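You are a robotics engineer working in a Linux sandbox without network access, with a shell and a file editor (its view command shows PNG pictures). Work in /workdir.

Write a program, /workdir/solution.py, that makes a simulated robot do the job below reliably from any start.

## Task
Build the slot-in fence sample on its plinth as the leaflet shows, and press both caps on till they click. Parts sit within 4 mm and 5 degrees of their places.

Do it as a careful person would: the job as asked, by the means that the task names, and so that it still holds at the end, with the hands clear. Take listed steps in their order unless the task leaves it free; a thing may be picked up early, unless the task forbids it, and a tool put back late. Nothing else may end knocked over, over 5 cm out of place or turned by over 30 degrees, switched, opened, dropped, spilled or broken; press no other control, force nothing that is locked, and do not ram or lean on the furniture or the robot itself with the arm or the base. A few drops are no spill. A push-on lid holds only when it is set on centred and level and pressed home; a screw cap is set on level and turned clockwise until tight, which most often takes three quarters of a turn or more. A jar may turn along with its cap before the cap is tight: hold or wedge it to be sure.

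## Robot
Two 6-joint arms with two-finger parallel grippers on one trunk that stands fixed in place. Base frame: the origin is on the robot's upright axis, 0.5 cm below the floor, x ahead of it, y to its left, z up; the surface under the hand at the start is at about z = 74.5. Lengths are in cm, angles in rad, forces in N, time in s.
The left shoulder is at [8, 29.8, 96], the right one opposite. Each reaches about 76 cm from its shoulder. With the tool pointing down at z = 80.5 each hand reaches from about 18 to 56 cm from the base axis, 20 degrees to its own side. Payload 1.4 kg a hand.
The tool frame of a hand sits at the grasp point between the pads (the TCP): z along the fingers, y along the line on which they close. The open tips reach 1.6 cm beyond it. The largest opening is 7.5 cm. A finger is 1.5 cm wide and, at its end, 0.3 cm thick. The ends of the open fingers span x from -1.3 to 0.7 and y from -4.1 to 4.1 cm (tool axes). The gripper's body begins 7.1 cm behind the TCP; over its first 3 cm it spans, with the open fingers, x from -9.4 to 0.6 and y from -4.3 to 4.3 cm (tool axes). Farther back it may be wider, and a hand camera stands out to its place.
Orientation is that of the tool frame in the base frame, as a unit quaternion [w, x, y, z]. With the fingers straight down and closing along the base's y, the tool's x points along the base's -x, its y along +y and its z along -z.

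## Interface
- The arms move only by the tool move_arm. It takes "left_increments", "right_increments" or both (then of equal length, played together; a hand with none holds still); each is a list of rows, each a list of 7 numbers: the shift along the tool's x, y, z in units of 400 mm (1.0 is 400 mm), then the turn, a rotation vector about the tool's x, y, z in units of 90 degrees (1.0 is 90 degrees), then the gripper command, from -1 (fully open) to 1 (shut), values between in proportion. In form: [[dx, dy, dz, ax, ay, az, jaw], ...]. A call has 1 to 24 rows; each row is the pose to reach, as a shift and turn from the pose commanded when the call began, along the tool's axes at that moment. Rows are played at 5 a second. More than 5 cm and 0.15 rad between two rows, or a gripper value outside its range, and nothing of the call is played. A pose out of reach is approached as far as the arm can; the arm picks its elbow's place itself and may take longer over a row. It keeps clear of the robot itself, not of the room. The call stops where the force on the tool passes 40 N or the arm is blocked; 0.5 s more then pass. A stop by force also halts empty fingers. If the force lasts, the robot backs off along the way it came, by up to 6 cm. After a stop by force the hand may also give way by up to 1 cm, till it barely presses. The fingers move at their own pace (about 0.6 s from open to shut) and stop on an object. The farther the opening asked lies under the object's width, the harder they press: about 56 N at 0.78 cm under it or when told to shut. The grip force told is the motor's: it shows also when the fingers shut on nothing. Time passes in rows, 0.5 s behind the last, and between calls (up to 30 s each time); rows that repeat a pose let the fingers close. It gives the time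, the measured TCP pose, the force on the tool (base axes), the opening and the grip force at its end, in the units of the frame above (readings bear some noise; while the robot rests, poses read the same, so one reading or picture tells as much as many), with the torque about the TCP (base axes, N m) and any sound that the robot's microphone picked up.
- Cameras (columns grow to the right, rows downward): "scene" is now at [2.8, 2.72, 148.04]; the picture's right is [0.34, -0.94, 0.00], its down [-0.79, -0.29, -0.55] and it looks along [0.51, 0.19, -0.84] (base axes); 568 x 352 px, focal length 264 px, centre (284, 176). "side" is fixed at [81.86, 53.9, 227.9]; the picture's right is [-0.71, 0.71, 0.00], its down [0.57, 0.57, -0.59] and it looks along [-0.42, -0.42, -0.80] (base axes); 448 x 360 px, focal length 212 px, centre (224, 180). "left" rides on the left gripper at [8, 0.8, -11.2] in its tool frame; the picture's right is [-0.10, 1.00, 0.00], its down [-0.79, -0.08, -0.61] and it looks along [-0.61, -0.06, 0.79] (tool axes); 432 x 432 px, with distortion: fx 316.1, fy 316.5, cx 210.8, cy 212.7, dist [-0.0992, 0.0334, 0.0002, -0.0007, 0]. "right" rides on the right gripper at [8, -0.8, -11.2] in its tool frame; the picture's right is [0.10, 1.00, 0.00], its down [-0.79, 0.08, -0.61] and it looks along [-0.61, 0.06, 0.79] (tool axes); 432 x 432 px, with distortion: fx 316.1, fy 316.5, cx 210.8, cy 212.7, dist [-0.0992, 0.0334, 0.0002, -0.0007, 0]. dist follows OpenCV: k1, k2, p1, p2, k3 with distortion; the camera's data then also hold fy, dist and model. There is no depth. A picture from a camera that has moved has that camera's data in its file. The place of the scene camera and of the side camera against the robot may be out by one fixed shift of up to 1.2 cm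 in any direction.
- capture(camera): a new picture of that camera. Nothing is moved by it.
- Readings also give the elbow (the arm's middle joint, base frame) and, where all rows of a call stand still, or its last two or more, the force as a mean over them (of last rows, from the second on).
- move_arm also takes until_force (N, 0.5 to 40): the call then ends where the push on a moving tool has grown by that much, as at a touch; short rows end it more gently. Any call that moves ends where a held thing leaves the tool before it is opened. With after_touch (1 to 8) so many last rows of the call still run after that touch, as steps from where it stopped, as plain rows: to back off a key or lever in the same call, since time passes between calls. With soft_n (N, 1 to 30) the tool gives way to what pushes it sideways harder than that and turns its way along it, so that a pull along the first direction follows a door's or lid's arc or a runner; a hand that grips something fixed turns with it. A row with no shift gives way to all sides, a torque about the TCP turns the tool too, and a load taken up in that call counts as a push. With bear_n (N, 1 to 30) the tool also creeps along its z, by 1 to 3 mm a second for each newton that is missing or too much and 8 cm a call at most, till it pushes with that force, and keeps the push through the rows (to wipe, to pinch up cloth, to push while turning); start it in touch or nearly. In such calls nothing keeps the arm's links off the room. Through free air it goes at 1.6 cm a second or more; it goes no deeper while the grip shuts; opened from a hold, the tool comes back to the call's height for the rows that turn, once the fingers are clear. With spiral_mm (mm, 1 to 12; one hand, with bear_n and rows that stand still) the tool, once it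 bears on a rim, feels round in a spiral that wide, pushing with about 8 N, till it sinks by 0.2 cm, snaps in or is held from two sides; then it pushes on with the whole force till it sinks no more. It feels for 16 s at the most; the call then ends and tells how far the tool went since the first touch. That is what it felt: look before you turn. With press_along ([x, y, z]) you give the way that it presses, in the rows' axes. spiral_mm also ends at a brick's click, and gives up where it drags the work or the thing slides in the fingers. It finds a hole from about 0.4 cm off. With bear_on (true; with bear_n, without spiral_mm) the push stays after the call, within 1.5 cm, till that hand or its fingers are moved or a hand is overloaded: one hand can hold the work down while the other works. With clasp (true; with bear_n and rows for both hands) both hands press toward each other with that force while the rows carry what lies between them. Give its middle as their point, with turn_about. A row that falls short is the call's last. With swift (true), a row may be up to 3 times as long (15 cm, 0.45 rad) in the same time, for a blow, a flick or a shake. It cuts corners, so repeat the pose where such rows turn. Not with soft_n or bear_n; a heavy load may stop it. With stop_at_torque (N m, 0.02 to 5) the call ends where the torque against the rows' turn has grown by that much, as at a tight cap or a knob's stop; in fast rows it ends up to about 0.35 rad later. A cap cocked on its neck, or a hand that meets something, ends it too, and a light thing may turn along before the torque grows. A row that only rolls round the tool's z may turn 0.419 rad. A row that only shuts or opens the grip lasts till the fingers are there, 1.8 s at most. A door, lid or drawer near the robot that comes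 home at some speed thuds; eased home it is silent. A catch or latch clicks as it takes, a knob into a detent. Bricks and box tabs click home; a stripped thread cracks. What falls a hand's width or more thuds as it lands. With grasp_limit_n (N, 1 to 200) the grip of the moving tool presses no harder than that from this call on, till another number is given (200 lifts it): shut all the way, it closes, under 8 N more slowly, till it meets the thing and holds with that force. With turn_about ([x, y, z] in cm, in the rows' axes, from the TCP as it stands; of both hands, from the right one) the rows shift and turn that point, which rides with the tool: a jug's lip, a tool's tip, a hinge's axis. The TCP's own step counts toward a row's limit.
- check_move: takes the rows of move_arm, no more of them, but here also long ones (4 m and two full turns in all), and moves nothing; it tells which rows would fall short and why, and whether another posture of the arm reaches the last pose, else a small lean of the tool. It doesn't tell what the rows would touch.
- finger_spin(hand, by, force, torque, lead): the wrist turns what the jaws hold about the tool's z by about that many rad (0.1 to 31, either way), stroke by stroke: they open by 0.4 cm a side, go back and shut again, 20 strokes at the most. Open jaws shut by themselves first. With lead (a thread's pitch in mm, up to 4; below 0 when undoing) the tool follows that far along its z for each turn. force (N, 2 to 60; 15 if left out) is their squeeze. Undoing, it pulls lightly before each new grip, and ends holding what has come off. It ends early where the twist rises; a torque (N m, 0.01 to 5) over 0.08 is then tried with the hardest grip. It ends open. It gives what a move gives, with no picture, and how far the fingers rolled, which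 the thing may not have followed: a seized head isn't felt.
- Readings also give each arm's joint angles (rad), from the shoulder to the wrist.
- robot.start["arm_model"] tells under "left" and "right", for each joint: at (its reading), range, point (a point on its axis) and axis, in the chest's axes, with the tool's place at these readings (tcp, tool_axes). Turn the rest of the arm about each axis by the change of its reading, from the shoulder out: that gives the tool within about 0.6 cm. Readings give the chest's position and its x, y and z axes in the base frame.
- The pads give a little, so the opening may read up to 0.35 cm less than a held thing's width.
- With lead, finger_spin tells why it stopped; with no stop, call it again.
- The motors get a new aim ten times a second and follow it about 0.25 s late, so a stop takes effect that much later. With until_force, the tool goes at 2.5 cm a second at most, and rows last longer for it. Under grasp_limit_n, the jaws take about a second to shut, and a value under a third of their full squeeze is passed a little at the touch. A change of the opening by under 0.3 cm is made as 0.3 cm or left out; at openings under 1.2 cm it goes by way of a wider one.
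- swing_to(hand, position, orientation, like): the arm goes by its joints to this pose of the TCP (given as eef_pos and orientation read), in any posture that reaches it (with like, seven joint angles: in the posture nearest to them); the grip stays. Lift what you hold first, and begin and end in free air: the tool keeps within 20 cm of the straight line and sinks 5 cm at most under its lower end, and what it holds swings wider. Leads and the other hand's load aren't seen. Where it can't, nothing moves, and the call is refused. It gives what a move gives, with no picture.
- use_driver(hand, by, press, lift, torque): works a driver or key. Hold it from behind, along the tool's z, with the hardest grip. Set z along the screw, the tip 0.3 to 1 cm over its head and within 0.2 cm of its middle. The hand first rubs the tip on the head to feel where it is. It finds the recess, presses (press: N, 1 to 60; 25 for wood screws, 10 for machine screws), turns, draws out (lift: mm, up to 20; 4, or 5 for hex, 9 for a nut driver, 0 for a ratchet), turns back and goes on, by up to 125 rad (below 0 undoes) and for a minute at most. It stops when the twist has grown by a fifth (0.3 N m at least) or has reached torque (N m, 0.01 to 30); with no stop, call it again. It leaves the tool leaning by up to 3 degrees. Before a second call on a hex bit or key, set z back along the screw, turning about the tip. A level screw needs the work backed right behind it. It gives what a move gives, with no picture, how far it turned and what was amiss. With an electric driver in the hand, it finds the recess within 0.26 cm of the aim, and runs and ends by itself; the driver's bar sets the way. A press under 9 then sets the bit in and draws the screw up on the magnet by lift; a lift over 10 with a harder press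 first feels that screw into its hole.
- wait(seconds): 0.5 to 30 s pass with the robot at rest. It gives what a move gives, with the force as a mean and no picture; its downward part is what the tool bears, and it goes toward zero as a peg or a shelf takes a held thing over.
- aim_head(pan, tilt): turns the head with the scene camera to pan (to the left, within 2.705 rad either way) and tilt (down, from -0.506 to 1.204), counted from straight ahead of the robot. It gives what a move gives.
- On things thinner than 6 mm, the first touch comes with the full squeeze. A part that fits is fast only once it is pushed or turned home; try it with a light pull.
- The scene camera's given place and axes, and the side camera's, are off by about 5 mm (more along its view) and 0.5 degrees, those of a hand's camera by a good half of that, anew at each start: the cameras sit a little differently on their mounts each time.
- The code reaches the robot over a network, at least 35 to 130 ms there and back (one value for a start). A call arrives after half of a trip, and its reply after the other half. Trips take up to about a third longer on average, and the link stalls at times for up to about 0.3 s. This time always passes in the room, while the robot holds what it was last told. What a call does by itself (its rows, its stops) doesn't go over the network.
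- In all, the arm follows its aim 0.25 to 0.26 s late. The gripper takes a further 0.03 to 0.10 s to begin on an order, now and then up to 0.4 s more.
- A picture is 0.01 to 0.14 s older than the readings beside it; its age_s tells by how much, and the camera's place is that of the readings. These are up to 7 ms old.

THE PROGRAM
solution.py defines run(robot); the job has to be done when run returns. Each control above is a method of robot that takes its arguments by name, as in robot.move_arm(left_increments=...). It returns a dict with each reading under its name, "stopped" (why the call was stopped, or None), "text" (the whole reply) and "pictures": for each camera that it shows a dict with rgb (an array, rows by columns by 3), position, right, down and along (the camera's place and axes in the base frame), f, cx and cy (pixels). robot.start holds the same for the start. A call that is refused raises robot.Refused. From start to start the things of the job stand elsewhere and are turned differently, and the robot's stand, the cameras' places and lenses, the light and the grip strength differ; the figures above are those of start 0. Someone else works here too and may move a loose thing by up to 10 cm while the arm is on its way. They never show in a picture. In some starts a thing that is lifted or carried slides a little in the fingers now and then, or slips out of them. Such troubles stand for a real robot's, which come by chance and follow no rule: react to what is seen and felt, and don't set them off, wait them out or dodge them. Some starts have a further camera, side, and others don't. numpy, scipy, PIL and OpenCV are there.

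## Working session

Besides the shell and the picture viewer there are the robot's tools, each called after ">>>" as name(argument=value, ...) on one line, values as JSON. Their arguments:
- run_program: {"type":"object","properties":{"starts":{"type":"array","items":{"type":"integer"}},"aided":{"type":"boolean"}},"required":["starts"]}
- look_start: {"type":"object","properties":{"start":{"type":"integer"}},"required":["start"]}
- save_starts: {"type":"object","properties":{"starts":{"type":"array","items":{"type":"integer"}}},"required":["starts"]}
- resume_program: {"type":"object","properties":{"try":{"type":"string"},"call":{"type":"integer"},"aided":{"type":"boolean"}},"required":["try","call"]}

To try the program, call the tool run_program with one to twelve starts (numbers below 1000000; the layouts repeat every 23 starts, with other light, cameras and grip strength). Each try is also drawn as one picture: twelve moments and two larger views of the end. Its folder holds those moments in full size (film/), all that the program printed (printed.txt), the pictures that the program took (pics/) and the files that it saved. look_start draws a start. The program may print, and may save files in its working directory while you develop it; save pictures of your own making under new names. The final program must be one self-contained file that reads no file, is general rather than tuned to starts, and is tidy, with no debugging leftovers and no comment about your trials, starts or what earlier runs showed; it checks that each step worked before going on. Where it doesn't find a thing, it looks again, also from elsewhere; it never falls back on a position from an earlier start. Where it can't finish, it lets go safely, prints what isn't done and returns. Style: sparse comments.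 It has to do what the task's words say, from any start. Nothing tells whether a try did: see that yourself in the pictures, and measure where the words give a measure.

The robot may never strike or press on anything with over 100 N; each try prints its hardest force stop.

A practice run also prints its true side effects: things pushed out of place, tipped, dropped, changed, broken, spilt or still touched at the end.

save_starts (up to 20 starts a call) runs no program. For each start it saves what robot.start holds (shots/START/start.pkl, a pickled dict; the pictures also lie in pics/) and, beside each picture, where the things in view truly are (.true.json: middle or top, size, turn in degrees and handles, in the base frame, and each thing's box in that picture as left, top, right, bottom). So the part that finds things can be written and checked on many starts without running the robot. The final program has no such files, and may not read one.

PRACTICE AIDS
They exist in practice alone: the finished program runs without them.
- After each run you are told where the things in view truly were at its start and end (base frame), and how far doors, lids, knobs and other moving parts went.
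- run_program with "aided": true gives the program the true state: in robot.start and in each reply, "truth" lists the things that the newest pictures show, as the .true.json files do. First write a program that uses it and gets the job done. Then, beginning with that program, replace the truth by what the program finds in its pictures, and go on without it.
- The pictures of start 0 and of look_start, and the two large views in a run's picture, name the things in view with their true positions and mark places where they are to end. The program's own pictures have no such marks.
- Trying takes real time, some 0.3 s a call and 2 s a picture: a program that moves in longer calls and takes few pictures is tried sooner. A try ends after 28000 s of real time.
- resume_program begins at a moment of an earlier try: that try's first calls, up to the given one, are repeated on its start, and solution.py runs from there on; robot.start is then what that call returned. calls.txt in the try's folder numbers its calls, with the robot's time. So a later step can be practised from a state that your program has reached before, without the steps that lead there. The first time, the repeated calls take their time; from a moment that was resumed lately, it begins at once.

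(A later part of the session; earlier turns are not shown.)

```bash
cd /workdir && wc -l src/*.py tools/*.py tools/build.sh && cat tools/build.sh && cat src/a_geo.py src/b_world.py
```

```text
   196 src/a_geo.py
   220 src/b_world.py
   328 src/c_sight.py
   255 src/d_motion.py
   244 src/e_skill.py
   127 src/f_find.py
   166 src/g_job.py
    14 src/x3.py
    73 src/x4.py
    41 src/x5.py
     8 src/x6.py
    12 src/x7.py
    13 src/x8.py
    91 src/z_dev.py
    36 tools/c1.py
    35 tools/c2.py
    34 tools/c3.py
    35 tools/c4.py
    10 tools/crop.py
    25 tools/d1.py
    15 tools/d2.py
    15 tools/d3.py
    16 tools/d4.py
    48 tools/dimfit.py
    12 tools/dims.py
    19 tools/k1.py
    39 tools/k2.py
     5 tools/k3.py
    19 tools/kin0.py
    34 tools/lib.py
    13 tools/mont.py
     6 tools/moves.py
    39 tools/plan.py
    13 tools/q1.py
     8 tools/q2.py
    10 tools/q3.py
    11 tools/q4.py
    13 tools/q5.py
     7 tools/q6.py
    10 tools/q7.py
    11 tools/q8.py
    29 tools/reach.py
     9 tools/show.py
     4 tools/snap.py
    16 tools/stats.py
    26 tools/t1.py
    12 tools/t_kin.py
   108 tools/v0.py
     7 tools/build.sh
  2537 total
#!/bin/bash
# build.sh [experiment file [checkpoint]]: no argument builds the final program
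cd /workdir; if [ -z "$1" ]; then cat src/[a-g]_*.py > solution.py; else cat src/[a-g]_*.py src/z_dev.py "$1" > solution.py; fi
if [ -n "$2" ]; then python -c "
import base64,zlib,pickle,sys
b=open('runs/$2.pkl','rb').read(); print('\nSAVED=%r'%base64.b64encode(zlib.compress(b))); print('call',pickle.loads(b)['n'],file=sys.stderr)" >> solution.py; fi
python -m py_compile solution.py && wc -l solution.py
"""Builds the slot-in fence sample: posts, rail, slats, rail, caps."""
import functools
import itertools

import cv2
import numpy as np
from scipy.spatial import ConvexHull
from scipy.spatial.transform import Rotation

# ---------------------------------------------------------------- geometry

X, Y, UP = np.eye(3)
QUARTER = np.pi / 2
deg = np.radians
norm = np.linalg.norm
inv = np.linalg.inv


def unit(v):
    return np.asarray(v, float) / (norm(v, axis=-1, keepdims=True) + 1e-12)


def rot(v):
    return Rotation.from_rotvec(v).as_matrix()


def rotvec(R):
    return Rotation.from_matrix(R).as_rotvec()


def turn(axis, angle):
    R = np.zeros(np.shape(angle) + (3, 3))
    i, j = (axis + 1) % 3, (axis + 2) % 3
    R[..., axis, axis] = 1
    R[..., i, i] = R[..., j, j] = np.cos(angle)
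    R[..., j, i] = np.sin(angle)
    R[..., i, j] = -R[..., j, i]
    return R


def wrap(a, period=2 * np.pi):
    return (a + period / 2) % period - period / 2


def pose(p=(0, 0, 0), R=np.eye(3)):
    T = np.zeros(np.broadcast_shapes(np.shape(p)[:-1], np.shape(R)[:-2]) + (4, 4))
    T[..., :3, :3], T[..., :3, 3], T[..., 3, 3] = R, p, 1
    return T


def apply(T, points):
    out = np.atleast_2d(points) @ np.swapaxes(T[..., :3, :3], -1, -2) + T[..., None, :3, 3]
    return out if np.ndim(points) > 1 else out[..., 0, :]


def shifted(T, d):
    return pose(T[..., :3, 3] + d, T[..., :3, :3])


def twist(v):
    return pose(v[..., :3], rot(v[..., 3:]))


def gap(A, B):
    D = inv(A) @ B
    return norm(D[..., :3, 3], axis=-1), np.arccos(np.clip((np.trace(D, 0, -1, -2) - 2) / 2, -1, 1))


def between(A, B, n):
    k, D = np.linspace(0, 1, n + 1)[1:, None], inv(A) @ B
    return A @ pose(k * D[:3, 3], rot(k * rotvec(D[:3, :3])))


def heading(v):
    return np.arctan2(v[..., 1], v[..., 0])


def tool_axes(toward, lean=0., roll=0.):
    """Fingers down, leaning by `lean` toward a heading, then rolled about themselves."""
    return turn(2, toward) @ turn(1, -lean) @ np.diag([-1., 1., -1.]) @ turn(2, roll)


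def grid(*axes):
    return np.array(list(itertools.product(*axes)), float)


def box_distance(points, T, half):
    d = np.abs((points - T[:3, 3]) @ T[:3, :3]) - half
    return norm(np.maximum(d, 0), axis=-1) + np.minimum(d.max(-1), 0)


def ball_distance(centres, others, radii):
    return (norm(centres[..., None, :] - others[..., None, :, :], axis=-1) - radii).min(-1)


def faces(corners):
    planes = ConvexHull(corners).equations
    return planes[np.unique(np.round(planes, 5), axis=0, return_index=True)[1]]


def crossed(eye, points, solids, shrink=0.):
    """Which lines from the eye to the points pass through one of the convex solids."""
    out = np.zeros(len(points), bool)
    for planes in solids:
        a = points @ planes[:, :3].T + planes[:, 3] + shrink
        b = eye @ planes[:, :3].T + planes[:, 3] + shrink - a
        t = -a / np.where(b == 0, 1e-12, b)
        out |= np.where(b < 0, t, 0).max(1).clip(0) < np.where(b >= 0, t, 1).min(1).clip(max=1)
    return out


# ---------------------------------------------------------------- the arms' build

SIDE = {'left': 1, 'right': -1}
OTHER = {'left': 'right', 'right': 'left'}
LIMITS = np.array([[-1.9, 1.9], [-.7, 2.059], [.035, 3.054], [-1.535, 1.535], [.25, 2.89], [-2.059, 2.059]])
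UPPER, FORE, FORE_BEND, LINK = 26.4, np.hypot(24.5, 6.), np.arctan2(6., 24.5), 7.4
WRIST_TO_TCP = np.array([4.4, 0., 16.63])
FULL_OPEN, TIP, FINGER_BALLS = 7.5, 1.6, 22
MASSES = [(1, (0, 0, 13), 1.2), (2, (-5, 0, 13), .9), (3, (-4, 0, 5), .45), (4, (0, 0, 0), .4), (6, (-3, 0, -11), .9)]
LINK_BALLS = [(1, np.array([(0, 0, z, 4.2) for z in (8, 14, 20)])),
              (2, np.array([(0, 0, 0, 5.5), (-5, 0, 1, 4.5)] + [(-6, 0, z, 3.6) for z in (6, 11, 16, 20)])),
              (3, np.array([(0, 0, 0, 3.8), (-6.5, 0, LINK, 3.6), (-3, 0, 3.5, 3.)]))]
MAST, BEAM = (pose([-3.8, 0, 120]), np.array([3., 3., 32.])), (pose([5, 0, 86]), np.array([12.3, 42.3, 2.3]))


def shoulder(hand):
    return np.array([6., 30. * SIDE[hand], 96.])


def frames(hand, q):
    """The frames of the six joints and of the tool, for one posture or many."""
    q, s = np.asarray(q, float), SIDE[hand]
    steps = [(2, -s * q[..., 0], [2., 0, 0]), (1, q[..., 1], [0, 0, UPPER]), (1, q[..., 2], [-6., 0, 24.5]),
             (1, q[..., 3], [0, 0, LINK]), (0, s * (QUARTER - q[..., 4]), [0., 0, 0]), (2, -s * q[..., 5], WRIST_TO_TCP)]
    R, p, out = np.eye(3), shoulder(hand), []
    for axis, angle, link in steps:
        R = R @ turn(axis, angle)
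        out.append(pose(p, R))
        p = p + R @ link
    return out + [pose(p, R)]


def tool_at(hand, q):
    return frames(hand, q)[-1]


def solve(hand, T):
    """Elbow-up joint angles for tool poses, and the room left in rad (below 0: out of reach)."""
    s, R = SIDE[hand], T[..., :3, :3]
    w = T[..., :3, 3] - R @ WRIST_TO_TCP - shoulder(hand)
    toward = heading(w)
    R = turn(2, -toward) @ R
    pitch = np.arctan2(R[..., 0, 2], R[..., 2, 2]) % (2 * np.pi)
    tilt = np.arcsin(np.clip(-R[..., 1, 2], -1, 1))
    R = turn(0, -tilt) @ turn(1, -pitch) @ R
    r, h = np.hypot(w[..., 0], w[..., 1]) - 2. - LINK * np.sin(pitch), w[..., 2] - LINK * np.cos(pitch)
    c = (r * r + h * h - UPPER ** 2 - FORE ** 2) / (2 * UPPER * FORE)
    bend = np.arccos(np.clip(c, -1, 1))
    q2 = np.arctan2(r, h) - np.arctan2(FORE * np.sin(bend), UPPER + FORE * np.cos(bend))
    q3 = bend + FORE_BEND
    q = np.stack([-s * toward, q2, q3, pitch - q2 - q3, QUARTER - s * tilt, -s * heading(R[..., 0])], -1)
    return q, np.minimum(np.minimum(q - LIMITS[:, 0], LIMITS[:, 1] - q).min(-1), .96 - c)


def torques(hand, q, loads):
    """The joint torques (N m) from loads, each given as (frame, point in it, force in base axes)."""
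    F, s = np.array(frames(hand, q)), SIDE[hand]
    axes = F[np.arange(6), :3, (2, 1, 1, 1, 0, 2)] * np.array([-s, 1, 1, 1, -s, -s])[:, None]
    return sum((axes * np.cross(apply(F[k], point) - F[:6, :3, 3], force)).sum(1) * (np.arange(6) <= k) / 100
               for k, point, force in loads)


def weight_torques(hand, q):
    return torques(hand, q, [(k, centre, -9.81 * mass * UP) for k, centre, mass in MASSES])


def hand_balls(hand, width):
    """Balls (x, y, z, radius) that fill the hand, in the tool frame."""
    finger = [(-.3, .15, 1.3, .3), (.3, .15, 1.3, .3), (-1.2, .3, 0, .4), (.3, .3, 0, .4), (0, .5, -1.8, .55),
              (-2.2, .5, -1.8, .55), (-.2, .8, -3.6, .8), (-3.6, .8, -3.6, .8), (-.4, 1., -5.6, 1.),
              (-3.4, 1., -5.6, 1.), (-6.4, 1., -5.8, 1.)]
    balls = [(x, s * (width / 2 + y), z, r) for x, y, z, r in finger for s in (1, -1)]
    balls += [(x, y, -8.2, 1.3) for x in (-8.3, -5.7, -3.1, -.5) for y in (-3.3, 0, 3.3)]
    balls += [(-4.4, 0, z, 3.2) for z in (-11.5, -15, -18.5)]
    side = .8 * SIDE[hand]
    return np.array(balls + [(8.8, side, -12.3, 2.2), (5.2, side, -13, 1.2), (2.8, side, -13, 1.2), (.4, side, -13, 1.2)])


def arm_balls(hand, q, in_hand):
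    """Centres (..., n, 3) and radii of the hand's balls followed by the links' balls."""
    F = frames(hand, q)
    groups = [(6, in_hand)] + LINK_BALLS
    return np.concatenate([apply(F[k], b[:, :3]) for k, b in groups], -2), np.concatenate([b[:, 3] for _, b in groups])


# ---------------------------------------------------------------- the parts, at nominal size

SOCKET_X, SOCKET_TOP, SOCKET_FLOOR = 11., 5.5, 2.7
POST_HALF, POST_LENGTH, FOOT, GROOVE_HALF, WEB_HALF = 2., 22.7, 3.1, 1., .87
BAR_LENGTH, BAR_THICK, SLAT_HEIGHT = 19.9, 1.8, 3.
CAP_HALF, CAP_HEIGHT, SKIRT, CAP_DEPTH = 2.34, 2.2, 1.2, .78
BEVEL = .055
POST_TOP = SOCKET_FLOOR + POST_LENGTH
STACK = ['rail', 'larch', 'larch', 'larch', 'teal', 'larch', 'rail']


def span(half, middle=0.):
    return middle - half, middle + half


def ring(x, y, z):
    c = [(x[0], y[0], z), (x[1], y[0], z), (x[1], y[1], z), (x[0], y[1], z)]
    return [(c[i - 1], c[i]) for i in range(4)]


def uprights(x, y, z):
    return [((a, b, z[0]), (a, b, z[1])) for a in x for b in y]


def wires(x, y, z):
    return ring(x, y, z[0]) + ring(x, y, z[1]) + uprights(x, y, z)


class Shape:
    """Convex solids, and edges: the `tinted` ones bound faces of the part's own colour."""

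    def __init__(self, solids, tinted, plain=()):
        self.solids = [faces(corners) for corners in solids]
        self.edges = np.array(list(tinted) + list(plain), float)
        self.tinted = np.arange(len(self.edges)) < len(tinted)
        self.half, corners = np.ptp(np.concatenate(solids), axis=0) / 2, self.edges[:12].reshape(-1, 3)
        self.block = np.array([corners.max(0) + corners.min(0), np.ptp(corners, axis=0)]) / 2
        slender = self.half.max() > 4 * np.median(self.half)
        self.ends = (abs(unit(self.edges[:, 1] - self.edges[:, 0]))[:, self.half.argmax()] < .5) & slender


def plinth_shape():
    board = span(17.05), span(6.02), (.49, 2.26)
    solids, plain = [grid(*board)], ring(span(5.5), (-5.1, -3.1), 2.28)
    for x in (-SOCKET_X, SOCKET_X):
        plate, socket = (span(4.02, x), span(4.02), (2.26, 2.68)), (span(2.45, x), span(2.45), (2.68, SOCKET_TOP))
        solids += [grid(*plate), grid(*socket[:2], (2.68, SOCKET_TOP - .1))]
        plain += ring(*plate[:2], 2.68) + uprights(*socket) + ring(*socket[:2], SOCKET_TOP)
    return Shape(solids, wires(*board), plain)


def post_shape():
    w, low, top = span(POST_HALF - BEVEL), BEVEL - POST_LENGTH / 2, POST_LENGTH / 2 - BEVEL
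    foot, z = (w, w, (low, low + FOOT - BEVEL)), (low + FOOT - BEVEL, top)
    flanges = [(w, (GROOVE_HALF, w[1]), z), (w, (w[0], -GROOVE_HALF), z)]
    solids = [grid(*b) for b in flanges + [foot, (span(WEB_HALF), span(GROOVE_HALF), z)]]
    tinted = ring(w, w, z[0]) + uprights(w, w, z) + [e for f in flanges for e in ring(*f[:2], top)]
    return Shape(solids, tinted, uprights(*foot) + ring(w, w, low))


def bar_shape(height):
    box = span(BAR_LENGTH / 2 - BEVEL / 2), span(BAR_THICK / 2 - BEVEL), span(height / 2 - BEVEL)
    return Shape([grid(*box)], wires(*box))


def cap_shape():
    w, low = span(CAP_HALF), -CAP_HEIGHT / 2
    skirt, apex = (w, w, (low, low + SKIRT)), (0, 0, -low)
    return Shape([np.vstack([grid(*skirt), apex])], wires(*skirt) + [(c, apex) for c in grid(w, w, [low + SKIRT])])


def finger_corners(width, side):
    corners = [(.6, 0, TIP), (-.3, 0, TIP), (.6, .3, TIP), (-.3, .3, TIP), (.7, 0, -5.9), (-5.6, 0, -5.9), (.7, 2.5, -5.9),
               (-5.6, 2.5, -5.9)]
    return (np.array(corners) + [0, width / 2, 0]) * [1, side, 1]


SHAPES = {'plinth': plinth_shape(), 'post': post_shape(), 'rail': bar_shape(BAR_THICK), 'larch': bar_shape(SLAT_HEIGHT),
          'teal': bar_shape(SLAT_HEIGHT), 'cap': cap_shape()}
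CORNERS, BOX_EDGES = grid(*[span(1)] * 3), np.array(wires(*[span(1)] * 3))
PLINTH_BOXES = [((0, 0, 1.35), (17.1, 6.1, 1.35))] + [((x, 0, 4), (2.5, 2.5, 1.5)) for x in (-SOCKET_X, SOCKET_X)]
HAND_SOLIDS = [faces(grid(*b)) for b in [((-9.8, 1.6), span(5.), (-10, -6)), (span(3.6, -4.4), span(3.6), (-21, -10))]]
CAMERA_SOLID = faces(grid((0, 11), span(2.8), (-15, -10)))
LINK_SOLIDS = [(1, faces(grid(span(4.5), span(4.5), (0, 31)))), (2, faces(grid((-10, 3), span(4.5), (-4, 27)))),
               (3, faces(grid((-10, 4), span(4), (-4, 11))))]
ON_EDGE = [np.eye(3), turn(0, QUARTER)]
STANCES = {'plinth': [np.eye(3)], 'rail': [np.eye(3)], 'larch': ON_EDGE, 'teal': ON_EDGE, 'cap': [np.eye(3)],
           'post': [np.eye(3), turn(1, QUARTER), turn(1, -QUARTER)]}


def rest_height(kind, R):
    return 0. if kind == 'plinth' else -(SHAPES[kind].edges @ R[2]).min()


def lookalikes(kind, R):
    if kind == 'post':
        return [turn(2, a) @ R for a in ((0, .5, -.5) if R[2, 2] > .5 else (0, np.pi))]
    return [turn(2, heading(R[:, 0])) @ stance for stance in STANCES[kind]]


# ---------------------------------------------------------------- what is believed about the world

JOINT_ERRORS = {'offset': deg([1.5, 1.5, 1.5, 3, 3, 3]), 'gain': [.01, .02, .01, .008, .008, .004],
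                'sag': [1e-6, .002, .002, .007, .008, .008], 'sine': [.004] * 6, 'cosine': [.004] * 6,
                'backlash': [.001] * 6, 'slop': [.0015, .0015, .002, .003, .003, .003]}
USUAL_BACKLASH = np.array([-.0025, -.001, 0, 0, -.0005, -.002])
USUAL_POSTURE = np.array([.4, .5, 1.5, .4, QUARTER, 0])


class Thing:
    def __init__(self, kind, slot):
        self.kind, self.slot, self.shape = kind, slot, SHAPES[kind]
        self.on, self.at, self.scaled = None, np.eye(4), np.zeros(3)


class World:
    """One Gaussian belief over the arms' and cameras' errors, the parts' size, the table and every part's pose."""

    def __init__(self, table):
        self.x, self.P = np.zeros(0), np.zeros((0, 0))
        self.slots = {'size': self.extend([.05], 1.), 'table': self.extend([.9], table),
                      'scene': self.extend([.8, .8, .8, .01, .01, .01])}
        for hand in SIDE:
            self.slots[hand, 'camera'] = self.extend([.25, .25, .45, .005, .005, .005])
            for name, sigma in JOINT_ERRORS.items():
                self.slots[hand, name] = self.extend(sigma, USUAL_BACKLASH if name == 'backlash' else 0.)
        self.things = [Thing(kind, self.extend([1e-4] * 6)) for kind in ['plinth', 'post', 'post', *STACK, 'cap', 'cap']]
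        self.plinth, self.fixtures = self.things[0], [MAST, BEAM]
        self.q, self.way, self.opening, self.mount = {}, {hand: np.zeros(6) for hand in SIDE}, {}, {}

    def extend(self, sigma, value=0.):
        n = len(self.x)
        self.x, self.P = np.r_[self.x, value + np.zeros(len(sigma))], np.pad(self.P, (0, len(sigma)))
        self.doubt(slice(n, None), sigma)
        return slice(n, len(self.x))

    def doubt(self, slot, sigma):
        self.P[slot, slot] += np.diag(np.square(sigma)) if np.ndim(sigma) == 1 else sigma

    def get(self, name, x=None):
        return (self.x if x is None else x)[..., self.slots[name]]

    @property
    def size(self):
        return self.get('size')[0]

    @property
    def table(self):
        return self.get('table')[0]

    def moved(self, hand, q):
        """Takes new joint readings; the unexplained part of the arm's error fades with the way travelled."""
        step = q - self.q.get(hand, q)
        self.q[hand] = q
        self.way[hand] = np.clip(self.way[hand] + step / .002, -1, 1)
        slot, keep = self.slots[hand, 'slop'], np.exp(-norm(step) / 1.5 - .1 * (abs(step) > .001))
        self.x[slot] *= keep
        self.P[slot] *= keep[:, None]
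        self.P[:, slot] *= keep
        self.doubt(slot, np.sqrt(1 - keep ** 2) * JOINT_ERRORS['slop'])

    def joint_error(self, hand, q, x=None):
        factors = 1, q - USUAL_POSTURE, weight_torques(hand, q), np.sin(2 * q), np.cos(2 * q), self.way[hand], 1
        return sum(self.get((hand, name), x) * f for name, f in zip(JOINT_ERRORS, factors))

    def posture(self, hand, x=None):
        return self.q[hand] + self.joint_error(hand, self.q[hand], x)

    def frame(self, name, x=None):
        if name in SIDE:
            return tool_at(name, self.posture(name, x))
        return pose(self.get('table', x) * UP) if name == 'table' else self.place(self.plinth, x)

    def local(self, thing, x=None):
        d, at = (self.x if x is None else x)[..., thing.slot], thing.at
        return pose(at[:3, 3] + d[..., :3] + self.get('size', x) * thing.scaled, rot(d[..., 3:]) @ at[:3, :3])

    def place(self, thing, x=None):
        return self.frame(thing.on, x) @ self.local(thing, x)

    def reach(self, hand, T):
        """As solve, with the room that is left to the true joints and to their commands alike."""
        q, room = solve(hand, T)
        commanded = q - self.get((hand, 'offset'))
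        spare = np.minimum(commanded - LIMITS[:, 0], LIMITS[:, 1] - commanded).min(-1)
        return q, np.minimum(room, np.minimum(spare, .96 - np.cos(commanded[..., 2] - FORE_BEND)))

    def spread(self, measure):
        """The standard deviations of what a function of the state gives."""
        L = np.linalg.cholesky(self.P + 1e-14 * np.eye(len(self.x)))
        return norm(measure(self.x + 1e-3 * L.T) - measure(self.x), axis=0) / 1e-3

    def loosen(self, thing, sigma, lengthwise=0.):
        """Allows for the part having moved by this much, and along its length by more."""
        along = np.r_[self.local(thing)[:3, thing.shape.half.argmax()], 0, 0, 0] * lengthwise * thing.shape.ends.any()
        self.doubt(thing.slot, np.diag(np.square(sigma)) + np.outer(along, along))

    def put(self, thing, on, at, sigma, scaled=(0, 0, 0)):
        """Starts a part's pose afresh: `at` in the frame `on`, plus an offset that scales with the parts."""
        thing.on, thing.at, thing.scaled = on, at, np.array(scaled, float)
        self.x[thing.slot] = self.P[thing.slot] = self.P[:, thing.slot] = 0
        self.doubt(thing.slot, sigma)

    def put_on_table(self, thing, T, spread, swing):
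        self.put(thing, 'table', pose(T[:3, 3] * [1, 1, 0], T[:3, :3]), [spread, spread, .01, .001, .001, swing],
                 rest_height(thing.kind, T[:3, :3]) * UP)

    def known(self, kind=None):
        return [t for t in self.things if t.on and (t.on != 'plinth' or self.plinth.on) and kind in (None, t.kind)]

    def held(self, hand):
        return next((t for t in self.things if t.on == hand), None)

    def boxes(self, thing):
        T, s = self.place(thing), self.size
        if thing is not self.plinth:
            return [(T, thing.shape.half * s)]
        return [(T @ pose(s * np.array(middle)), s * np.array(half)) for middle, half in PLINTH_BOXES]
```

```bash
cd /workdir && cat src/c_sight.py
```

```text
# ---------------------------------------------------------------- seeing

EDGE_NOISE, EDGE_BIAS, MODEL_ERROR = .45, .3, .025
BINS = 12


def ramp(v, low, high):
    return np.clip((v - low) / (high - low), 0, 1).astype(np.float32)


def sample(image, u):
    u = np.float32(u).reshape(len(u), -1, 2)
    return cv2.remap(image, u[..., 0], u[..., 1], cv2.INTER_LINEAR, borderMode=cv2.BORDER_REPLICATE)


class View:
    """A picture, with the means to fit the parts' edges to it and so to correct the world."""

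    def __init__(self, world, camera, picture, scale=1.):
        self.world, self.camera, self.picture, self.rng = world, camera, picture, np.random.default_rng(0)
        axes = np.c_[picture['right'], picture['down'], picture['along']]
        self.given = pose(picture['position'], Rotation.from_matrix(axes).as_matrix())
        self.f = scale * np.array([picture['f'], picture.get('fy', picture['f'])])
        self.centre, self.dist = scale * np.array([picture['cx'], picture['cy']]) - .5, picture.get('dist', (0, 0))
        self.rgb = cv2.resize(np.float32(picture['rgb']), None, fx=scale, fy=scale, interpolation=cv2.INTER_AREA)
        self.extent = np.array(self.rgb.shape[1::-1])
        upper = self.rgb[:self.extent[1] * 2 // 3].reshape(-1, 3)
        light = upper.sum(1)
        white = np.median(upper[(light >= np.percentile(light, 55)) & (light <= np.percentile(light, 95))], 0)
        self.rgb *= 160 / np.maximum(white, 20)
        r, g, b = np.log(cv2.GaussianBlur(self.rgb, (0, 0), .7) + 12).transpose(2, 0, 1)
        level = np.exp((r + g + b) / 3) - 12
        orange = ramp((r - b) * np.sqrt(level / 120 + .1), .18, .36) * ramp(r - g, .04, .12)
        teal = ramp(g - r, .12, .3)
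        dark, grey = ramp(level, 130, 75), ramp(np.maximum(abs(r - b), abs(r - g)), .35, .2)
        self.like = {'larch': orange, 'cap': orange, 'teal': teal, 'post': dark * grey, 'plinth': dark,
                     'rail': grey * ramp(level, 35, 60)}
        self.sheen = (r + g + b) * .6 + 5 * (b - r)

    def eye(self, x=None):
        w = self.world
        if self.camera in SIDE:
            return w.frame(self.camera, x) @ w.mount[self.camera] @ twist(w.get((self.camera, 'camera'), x))
        d = w.get('scene', x)
        return shifted(self.given @ twist(d * [0, 0, 0, 1, 1, 1]), d[..., :3])

    def seen_as(self, thing, x=None):
        """Takes the part's nominal shape into the camera's frame."""
        scale = self.world.get('size', x)
        return inv(self.eye(x)) @ self.world.place(thing, x) @ pose(R=scale[..., None] * np.eye(3))

    def pixels(self, D, points):
        p = apply(D, points)
        xy = p[..., :2] / np.maximum(p[..., 2:], 1)
        r = (xy ** 2).sum(-1, keepdims=True).clip(max=1.5)
        return xy * (1 + self.dist[0] * r + self.dist[1] * r * r) * self.f + self.centre

    def screens(self, thing):
        """What may hide a part: (camera frame to its frame, its solids)."""
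        w, eye = self.world, self.eye()
        out = [(inv(self.seen_as(t)), t.shape.solids) for t in w.known() if t is not thing]
        out.append((inv(BEAM[0]) @ eye, [faces(CORNERS * BEAM[1])]))
        return out + [(inv(T) @ eye, solids) for hand in SIDE for T, solids in arm_solids(w, hand, hand != self.camera)]

    def marks(self, thing, D, screens, edges=True, most=40):
        """Points along the part's visible edges: edge index, place, pixel, normal (outward), whether on the outline."""
        E, solids, Di = thing.shape.edges, thing.shape.solids, inv(D)
        lengths = norm(self.pixels(D, E[:, 0]) - self.pixels(D, E[:, 1]), axis=1)
        counts = (lengths * edges / np.where(thing.shape.ends, 3, 5)).astype(int).clip(0, most)
        e = np.repeat(np.arange(len(E)), counts)
        t = (np.arange(len(e)) - np.repeat(np.cumsum(counts) - counts, counts) + .5) / counts[e]
        points = E[e, 0] + t[:, None] * (E[e, 1] - E[e, 0])
        u, p = self.pixels(D, points), apply(D, points)
        ok = (u > 4).all(1) & (u < self.extent - 5).all(1) & (p[:, 2] > 4)
        ok[ok] = ~crossed(Di[:3, 3], points[ok], solids, .04)
        for T, others in screens:
            ok[ok] = ~crossed(T[:3, 3], apply(T, p[ok]), others, .04)
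        e, points, u, p = e[ok], points[ok], u[ok], p[ok]
        n = unit(self.pixels(D, points + .01 * unit(E[e, 1] - E[e, 0])) - u)[:, ::-1] * [-1, 1]
        beside = np.c_[n, 0 * e] * p[:, 2:] * 1.2 / self.f[0]
        plus, minus = (crossed(Di[:3, 3], apply(Di, 3 * (p + s * beside)), solids) for s in (1, -1))
        return e, points, u, np.where((plus & ~minus)[:, None], -n, n), plus != minus

    def snap(self, thing, e, u, n, outline, reach):
        """The offset along each normal to the likeliest edge in the picture, and whether there is one."""
        d = np.arange(-int(reach.max()) - 3, int(reach.max()) + 4)
        line, along = u[:, None] + d[:, None] * n[:, None], n[:, None, ::-1] * [-1, 1]
        colour = sum(sample(self.rgb, line + k * along) for k in (-1.5, 0, 1.5)) / 3
        g = norm(colour[:, 2:] - colour[:, :-2], axis=-1)
        before, peak, after = g[:, :-2], g[:, 1:-1], g[:, 2:]
        strength = peak / (colour[:, 2:-2].mean(-1) + 25)
        like = sample(self.like[thing.kind], line)
        inner, outer = like[:, :-4], like[:, 4:]
        fits = np.where(outline[:, None], inner * (1 - .6 * outer), np.maximum(inner, outer))
        fits = np.where(thing.shape.tinted[e, None], fits, 1)
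        score = strength / (strength + .3) * (.1 + fits) * np.exp(-(d[2:-2] / reach[:, None]) ** 2)
        score *= (peak > before) & (peak >= after) & (strength > .12) & (fits > .15) & (abs(d[2:-2]) <= reach[:, None] + .5)
        best = np.arange(len(u)), score.argmax(1)
        fine = .5 * (before - after) / np.minimum(before - 2 * peak + after, -1e-6)
        return (d[2:-2] + fine)[best], score[best] > 0

    def slopes(self):
        """For each direction, how plainly an edge runs across it at each pixel."""
        log = np.log(cv2.GaussianBlur(self.rgb, (0, 0), .8) + 20)
        gx, gy = cv2.Sobel(log, -1, 1, 0) / 8, cv2.Sobel(log, -1, 0, 1) / 8
        across = [norm(gx * np.cos(a) + gy * np.sin(a), axis=-1) for a in np.arange(BINS) * np.pi / BINS]
        clean = [np.float32(across[k] - 1.5 * across[k - BINS // 2]).clip(0) for k in range(BINS)]
        return np.array([cv2.GaussianBlur(m / (m + .04), (0, 0), 1.) for m in clean])

    def evidence(self, thing, e, u, n, outline, radius):
        """How well the picture bears out these marks, for every shift of them up to a radius."""
        def around(image, at):
            return cv2.getRectSubPix(image, (2 * radius + 1,) * 2, tuple(np.round(at)))

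        like, total = self.like[thing.kind], 0
        for tinted, at, normal, rim in zip(thing.shape.tinted[e], u, n, outline):
            edge = around(self.slopes[int(round(heading(normal) * BINS / np.pi)) % BINS], at)
            if tinted and rim:
                inner = around(like, at - 2 * normal)
                edge = edge * (.3 + .7 * inner) + .5 * (inner - around(like, at + 3 * normal))
            total = total + edge
        return total / max(len(u), 1)

    def coarse(self, thing, L, marks):
        """Tries poses drawn from the belief, each at every shift; gives the state (in units of L) that matches best."""
        x0 = self.world.x
        e, points, u0, n, outline = (part[::len(part) // 70 + 1] for part in marks)
        J = (self.pixels(self.seen_as(thing, x0 + 1e-3 * L.T), points) - u0) / 1e-3
        mean = J.mean(1)
        C = mean.T @ mean + np.eye(2)
        radius = int(min(3.5 * np.sqrt(C.diagonal().max()) + 2, 90))
        shifts = np.stack(np.meshgrid(*[np.arange(-radius, radius + 1)] * 2), -1)
        prior = .004 * ((shifts @ inv(C)) * shifts).sum(-1)
        best, z = -np.inf, np.zeros(len(x0))
        warp = np.sqrt(((J - mean[:, None]) ** 2).sum(0).mean())
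        for spread in (1., .5, .25):
            for trial in z + spread * self.rng.normal(size=(int(np.clip(8 * warp, 2, 40)), len(z))) * (warp > .5):
                u = self.pixels(self.seen_as(thing, x0 + L @ (trial - mean @ inv(C) @ mean.T @ trial)), points)
                score = self.evidence(thing, e, u, n, outline, radius) - prior
                if score.max() > best:
                    best, z, goal = score.max(), trial, np.round(u) + shifts.reshape(-1, 2)[score.argmax()]
        A, z = J.reshape(len(x0), -1).T / np.sqrt(len(e) / 4), np.zeros(len(x0))
        for _ in range(4):
            miss = (goal - self.pixels(self.seen_as(thing, x0 + L @ z), points)).ravel() / np.sqrt(len(e) / 4)
            z = z + np.linalg.solve(np.eye(len(z)) + A.T @ A, A.T @ miss - z)
        return z

    def fit(self, thing, need=.5, least=14, aligned=False):
        """Fits one part. True: found, and the world is corrected. False: not where it was thought. None: not in view."""
        screens, ends, self.agreed = self.screens(thing), thing.shape.ends, []
        found = self.match(thing, ~ends, screens, need, least, aligned)
        if found and ends.any():
            self.match(thing, ends, screens, .5, 6, aligned)
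        return found

    def identify(self, thing, T):
        """Fits a part where a search has found it, in all the ways of lying there that look alike, and keeps the best."""
        w, eye, best = self.world, self.eye()[:3, 3], 0
        start = chosen = w.x, w.P, dict(vars(thing))
        for R in lookalikes(thing.kind, T[:3, :3]):
            w.x, w.P = start[0].copy(), start[1].copy()
            along = (w.table + rest_height(thing.kind, R) * w.size - eye[2]) / (T[2, 3] - eye[2])
            w.put_on_table(thing, pose(eye + along * (T[:3, 3] - eye), R), 2., .3 if thing.kind in ('post', 'cap') else .05)
            if self.fit(thing, least=10, aligned=thing.kind in STACK) and np.mean(self.agreed) + .05 * R[2, 2] > best:
                best, chosen = np.mean(self.agreed) + .05 * R[2, 2], (w.x, w.P, dict(vars(thing), found_by=self.camera))
        w.x, w.P = chosen[:2]
        vars(thing).update(chosen[2])
        if best and thing.kind == 'post' and self.grooves(thing) < 0:
            thing.at = thing.at @ pose(R=turn(2, QUARTER))
        return best > 0

    def grooves(self, post):
        """Above 0 if the post's grooved sides show a stripe and its flat sides none, below 0 if it is the other way."""
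        total, level = 0., np.log(self.rgb.mean(-1) + 12)
        for k in range(4):
            D = self.seen_as(post) @ pose(R=turn(2, k * QUARTER))
            for x, z, normal in [(1.45, POST_LENGTH / 2, UP)] * 2 + [(POST_HALF, z, X) for z in (-3, 3, 9)]:
                a, b, c = sample(level, self.pixels(D, grid([x], (-1.45, 0, 1.45), [z])))[:, 0]
                facing = unit(inv(D)[:3, 3] - [x, 0, z]) @ normal > .25
                total += (-1) ** k * facing * (abs(a - c) < .25) * (min(abs(b - a), abs(b - c), .4) - .12)
        self.groove = total  # DEV
        return total

    def match(self, thing, edges, screens, need, least, aligned):
        w = self.world
        marks = e, points, u, n, _ = self.marks(thing, self.seen_as(thing), screens, edges)
        if len(e) < least:
            return None
        L = np.linalg.cholesky(w.P + 1e-14 * np.eye(len(w.x)))
        moves = ((self.pixels(self.seen_as(thing, w.x + 1e-3 * L.T), points) - u) * n).sum(-1) / 1e-3
        sigma = (1. if self.camera in SIDE else .5) if aligned else norm(moves, axis=0).max()
        z = self.coarse(thing, L, marks) if sigma > 2.5 else np.zeros(len(w.x))
        for reach in np.minimum((7, 4, 2.5, 2), 2 + 3 * sigma):
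            D = self.seen_as(thing, w.x + L @ z)
            e, points, u, n, outline = self.marks(thing, D, screens, edges)
            if len(e) < least:
                return False
            offset, found = self.snap(thing, e, u, n, outline, np.full(len(e), reach))
            J = ((self.pixels(self.seen_as(thing, w.x + L @ z + 1e-3 * L.T), points) - u) * n).sum(-1).T / 1e-3
            goal, member = offset + J @ z, e == np.unique(e)[:, None]
            bias = EDGE_BIAS ** 2 + (MODEL_ERROR * self.f[0] / np.median(apply(D, points)[:, 2])) ** 2
            for _ in range(4):
                weight = found / (1 + ((goal - J @ z) / (.3 * reach)) ** 2) ** (1 if reach > 3 else 2) / EDGE_NOISE ** 2
                both = np.c_[J, goal]
                sums = (member * weight) @ both
                H = (both.T * weight) @ both - (sums.T / (member @ weight + 1 / bias)) @ sums
                information = np.eye(len(z)) + H[:-1, :-1]
                z = np.linalg.solve(information, H[:-1, -1])
        agree = found & (abs(goal - J @ z) < .6 + 2 * np.sqrt(bias))
        self.agreed += list(agree)
        telling = outline if outline.sum() >= least / 2 else np.ones(len(e), bool)
        self.last = dict(u=u, n=n, offset=goal - J @ z, agree=agree, found=found, e=e, z=z @ z, sigma=sigma, support=agree[telling].mean())  # DEV
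        if agree[telling].mean() < need or z @ z > 30:
            return False
        w.x, w.P = w.x + L @ z, L @ np.linalg.solve(information, L.T)
        return True


def arm_solids(world, hand, whole=True):
    F = frames(hand, world.posture(hand))
    solids = HAND_SOLIDS + [faces(finger_corners(world.opening[hand], side)) for side in (1, -1)]
    if not whole:
        return [(F[6], solids)]
    return [(F[6], solids + [CAMERA_SOLID])] + [(F[k], [planes]) for k, planes in LINK_SOLIDS]




# ---------------------------------------------------------------- searching

# The leaflet's print, on a sheet 40 wide: each patch's middle, half size and darkness.
PRINT = np.array([(9.7, 4.7, 8.7, 3, 1), (-9.5, 5.3, 3.2, 3, 1), (-14.5, 21.2, 4.2, 1.4, 1), (-9, 27.8, 10, 1, .4)]
                 + [(x, z, 2.8, 2.8, .5) for x, z in grid((-14.5, -4.9, 4.9, 14.5), (21.5, 13))[1:]])


class Search:
    """Looks for things whose place is not known, in what the known ones leave free of a picture."""

    def __init__(self, view):
        view = View(view.world, view.camera, view.picture, .5) if view.camera in SIDE else view
        self.view, self.world = view, view.world
        xy = (np.stack(np.meshgrid(*[np.arange(0, n, 2) for n in view.extent]), -1) + .5 - view.centre) / view.f
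        xy *= 1 - view.dist[0] * (xy ** 2).sum(-1, keepdims=True)
        self.rays, self.shape = 300 * np.c_[xy.reshape(-1, 2), np.ones(xy.size // 2)], xy.shape[:2]
        self.taken = np.pad(np.zeros(view.extent[::-1] - 2, bool), 1, constant_values=True)
        for screen in view.screens(None):
            self.cover(*screen)

    def cover(self, T, solids):
        hidden = crossed(T[:3, 3], apply(T, self.rays), solids, -.2).reshape(self.shape)
        self.taken |= cv2.resize(np.uint8(hidden), tuple(self.view.extent)) > 0

    def index(self, u):
        u = np.rint(u).astype(int).clip(0, self.view.extent - 1)
        return u[..., 1], u[..., 0]

    def outlines(self, kind, T):
        """How well the picture bears out the part's rough outline at each of these poses."""
        view, like, (middle, half) = self.view, self.view.like[kind], SHAPES[kind].block * self.world.size
        if kind == 'rail':
            middle, half = half * UP, half * [1, 1, .01]
        D, trait = inv(view.eye()) @ T @ pose(middle), view.sheen if kind == 'rail' else like
        rim = (BOX_EDGES.mean(1) * inv(D)[:, None, :3, 3] > half).sum(-1) == 1
        k = np.nonzero(rim)[0]
        a, b = (view.pixels(D, BOX_EDGES[:, end] * half)[rim] for end in (0, 1))
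        n = unit(b - a)[:, ::-1] * [-1, 1]
        n *= np.sign(((a - view.pixels(D, np.zeros(3))[k]) * n).sum(1, keepdims=True))
        u = a[:, None] + np.array([.1, .3, .5, .7, .9, -.12, 1.12])[:, None] * (b - a)[:, None]
        at, within, beyond = (self.index(u + d * n[:, None]) for d in (0, -1.8, 2.2))
        edge = view.slopes[(np.rint(heading(n) * BINS / np.pi).astype(int)[:, None] % BINS, *at)]
        contrast = (trait[within] - trait[beyond]).clip(-.3, 1)
        score = np.where(self.taken[beyond], .4 * edge * like[within], edge * (.15 + .5 * contrast) + .45 * contrast)
        score = np.where(self.taken[within], .15, score)
        score, weight = score[:, :5].mean(1) - .4 * score[:, 5:].mean(1).clip(0), np.sqrt(norm(b - a, axis=1))
        core = self.index(view.pixels(D, np.linspace(-.8, .8, 7)[:, None] * half * (half == half.max())))
        filled = (like[core] * ~self.taken[core]).mean(1)
        return np.bincount(k, weight * score, len(T)) / (np.bincount(k, weight, len(T)) + 1e-9) * np.sqrt(filled)

    def candidates(self, kind, centre, reach):
        """The likeliest poses of a kind of part on the table round a place, best first, but the outlying ones last."""
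        view, w, half, poses = self.view, self.world, SHAPES[kind].half, []
        xs, ys = np.arange(-reach, reach, .8) + centre[:2, None]
        likely = view.like[kind] > .4 if kind != 'rail' else cv2.GaussianBlur(view.slopes.max(0), (0, 0), 3) > .14
        for R in STANCES[kind]:
            places = grid(xs[abs(xs - 50) < 40], ys, [w.table + rest_height(kind, R) * w.size])
            at = self.index(view.pixels(inv(view.eye()), places))
            yaws = np.arange(-np.pi, 0, 1.1 / (abs(R[:2]) @ half).max())
            poses.append(pose(places[likely[at] & ~self.taken[at], None], turn(2, yaws) @ R).reshape(-1, 4, 4))

        def rank(T):
            scores = np.concatenate([self.outlines(kind, some) for some in np.array_split(T, len(T) // 5000 + 1)])
            return scores * (.3 + .7 * ramp(norm(T[:, :2, 3] - centre[:2], axis=1), 50, 41)) * (.92 + .08 * T[:, 2, 2])

        poses = np.concatenate(poses)
        for _ in range(9):
            scores = rank(poses)
            if scores.max(initial=0) < .1:
                return
            best, poses = poses[np.argsort(-scores)[:60]], poses[scores > .1]
            for spread in (.6, .35, .2):
                d = spread * view.rng.normal(size=(30, len(best), 3)) * (np.arange(30) > 0)[:, None, None]
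                swing = d[..., 2] / (abs(best[:, :2, :3]) @ half).max(1)
                tried = pose(best[:, :3, 3] + d * [1, 1, 0], turn(2, swing) @ best[:, :3, :3])
                scores = rank(tried.reshape(-1, 4, 4)).reshape(30, -1)
                best = tried[scores.argmax(0), np.arange(len(best))]
            T = best[scores.max(0).argmax()]
            self.score = self.outlines(kind, T[None])[0]  # DEV
            if self.outlines(kind, T[None]) > .25:
                yield T
            poses = poses[box_distance(poses[:, :3, 3], T, half / 3) > 1]

    def leaflet(self):
        """The box that the leaflet and its prop take up, found behind the plinth by the pattern of its print."""
        view, w, xz = self.view, self.world, grid(np.arange(-19.5, 20, 1.5), np.arange(.8, 30, 1.5))
        ink = ramp(PRINT[:, 2:4] - abs(xz[:, None] - PRINT[:, :2]), -.8, .8).prod(-1) @ PRINT[:, 4]
        level = np.log(view.rgb.mean(-1) + 60)
        dark = cv2.GaussianBlur(cv2.morphologyEx(level, cv2.MORPH_CLOSE, np.ones((25, 25))) - level, (0, 0), 2)

        def foot(p):
            return w.place(w.plinth) @ pose(p[..., :3] * [1, 1, 0], turn(2, p[..., 2]) @ turn(0, -.61))

        best = np.array([[0, 14, 0, 1.04]] * 40)
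        for spread in (1, .5, .3, .2, .1, .05):
            p = (best + spread * view.rng.normal(size=(100, 40, 4)) * [6, 5, .25, .05]).reshape(-1, 4)
            seen = dark[self.index(view.pixels(inv(view.eye()) @ foot(p), p[:, 3, None, None] * np.insert(xz, 1, 0, 1)))]
            best = p[np.argsort(-unit(seen - seen.mean(1, keepdims=True)) @ ink)[:40]]
        return foot(best[0]) @ pose([0, 5, 15 * best[0, 3]]), np.array([20.4, 5.2, 15.5]) * best[0, 3]
```

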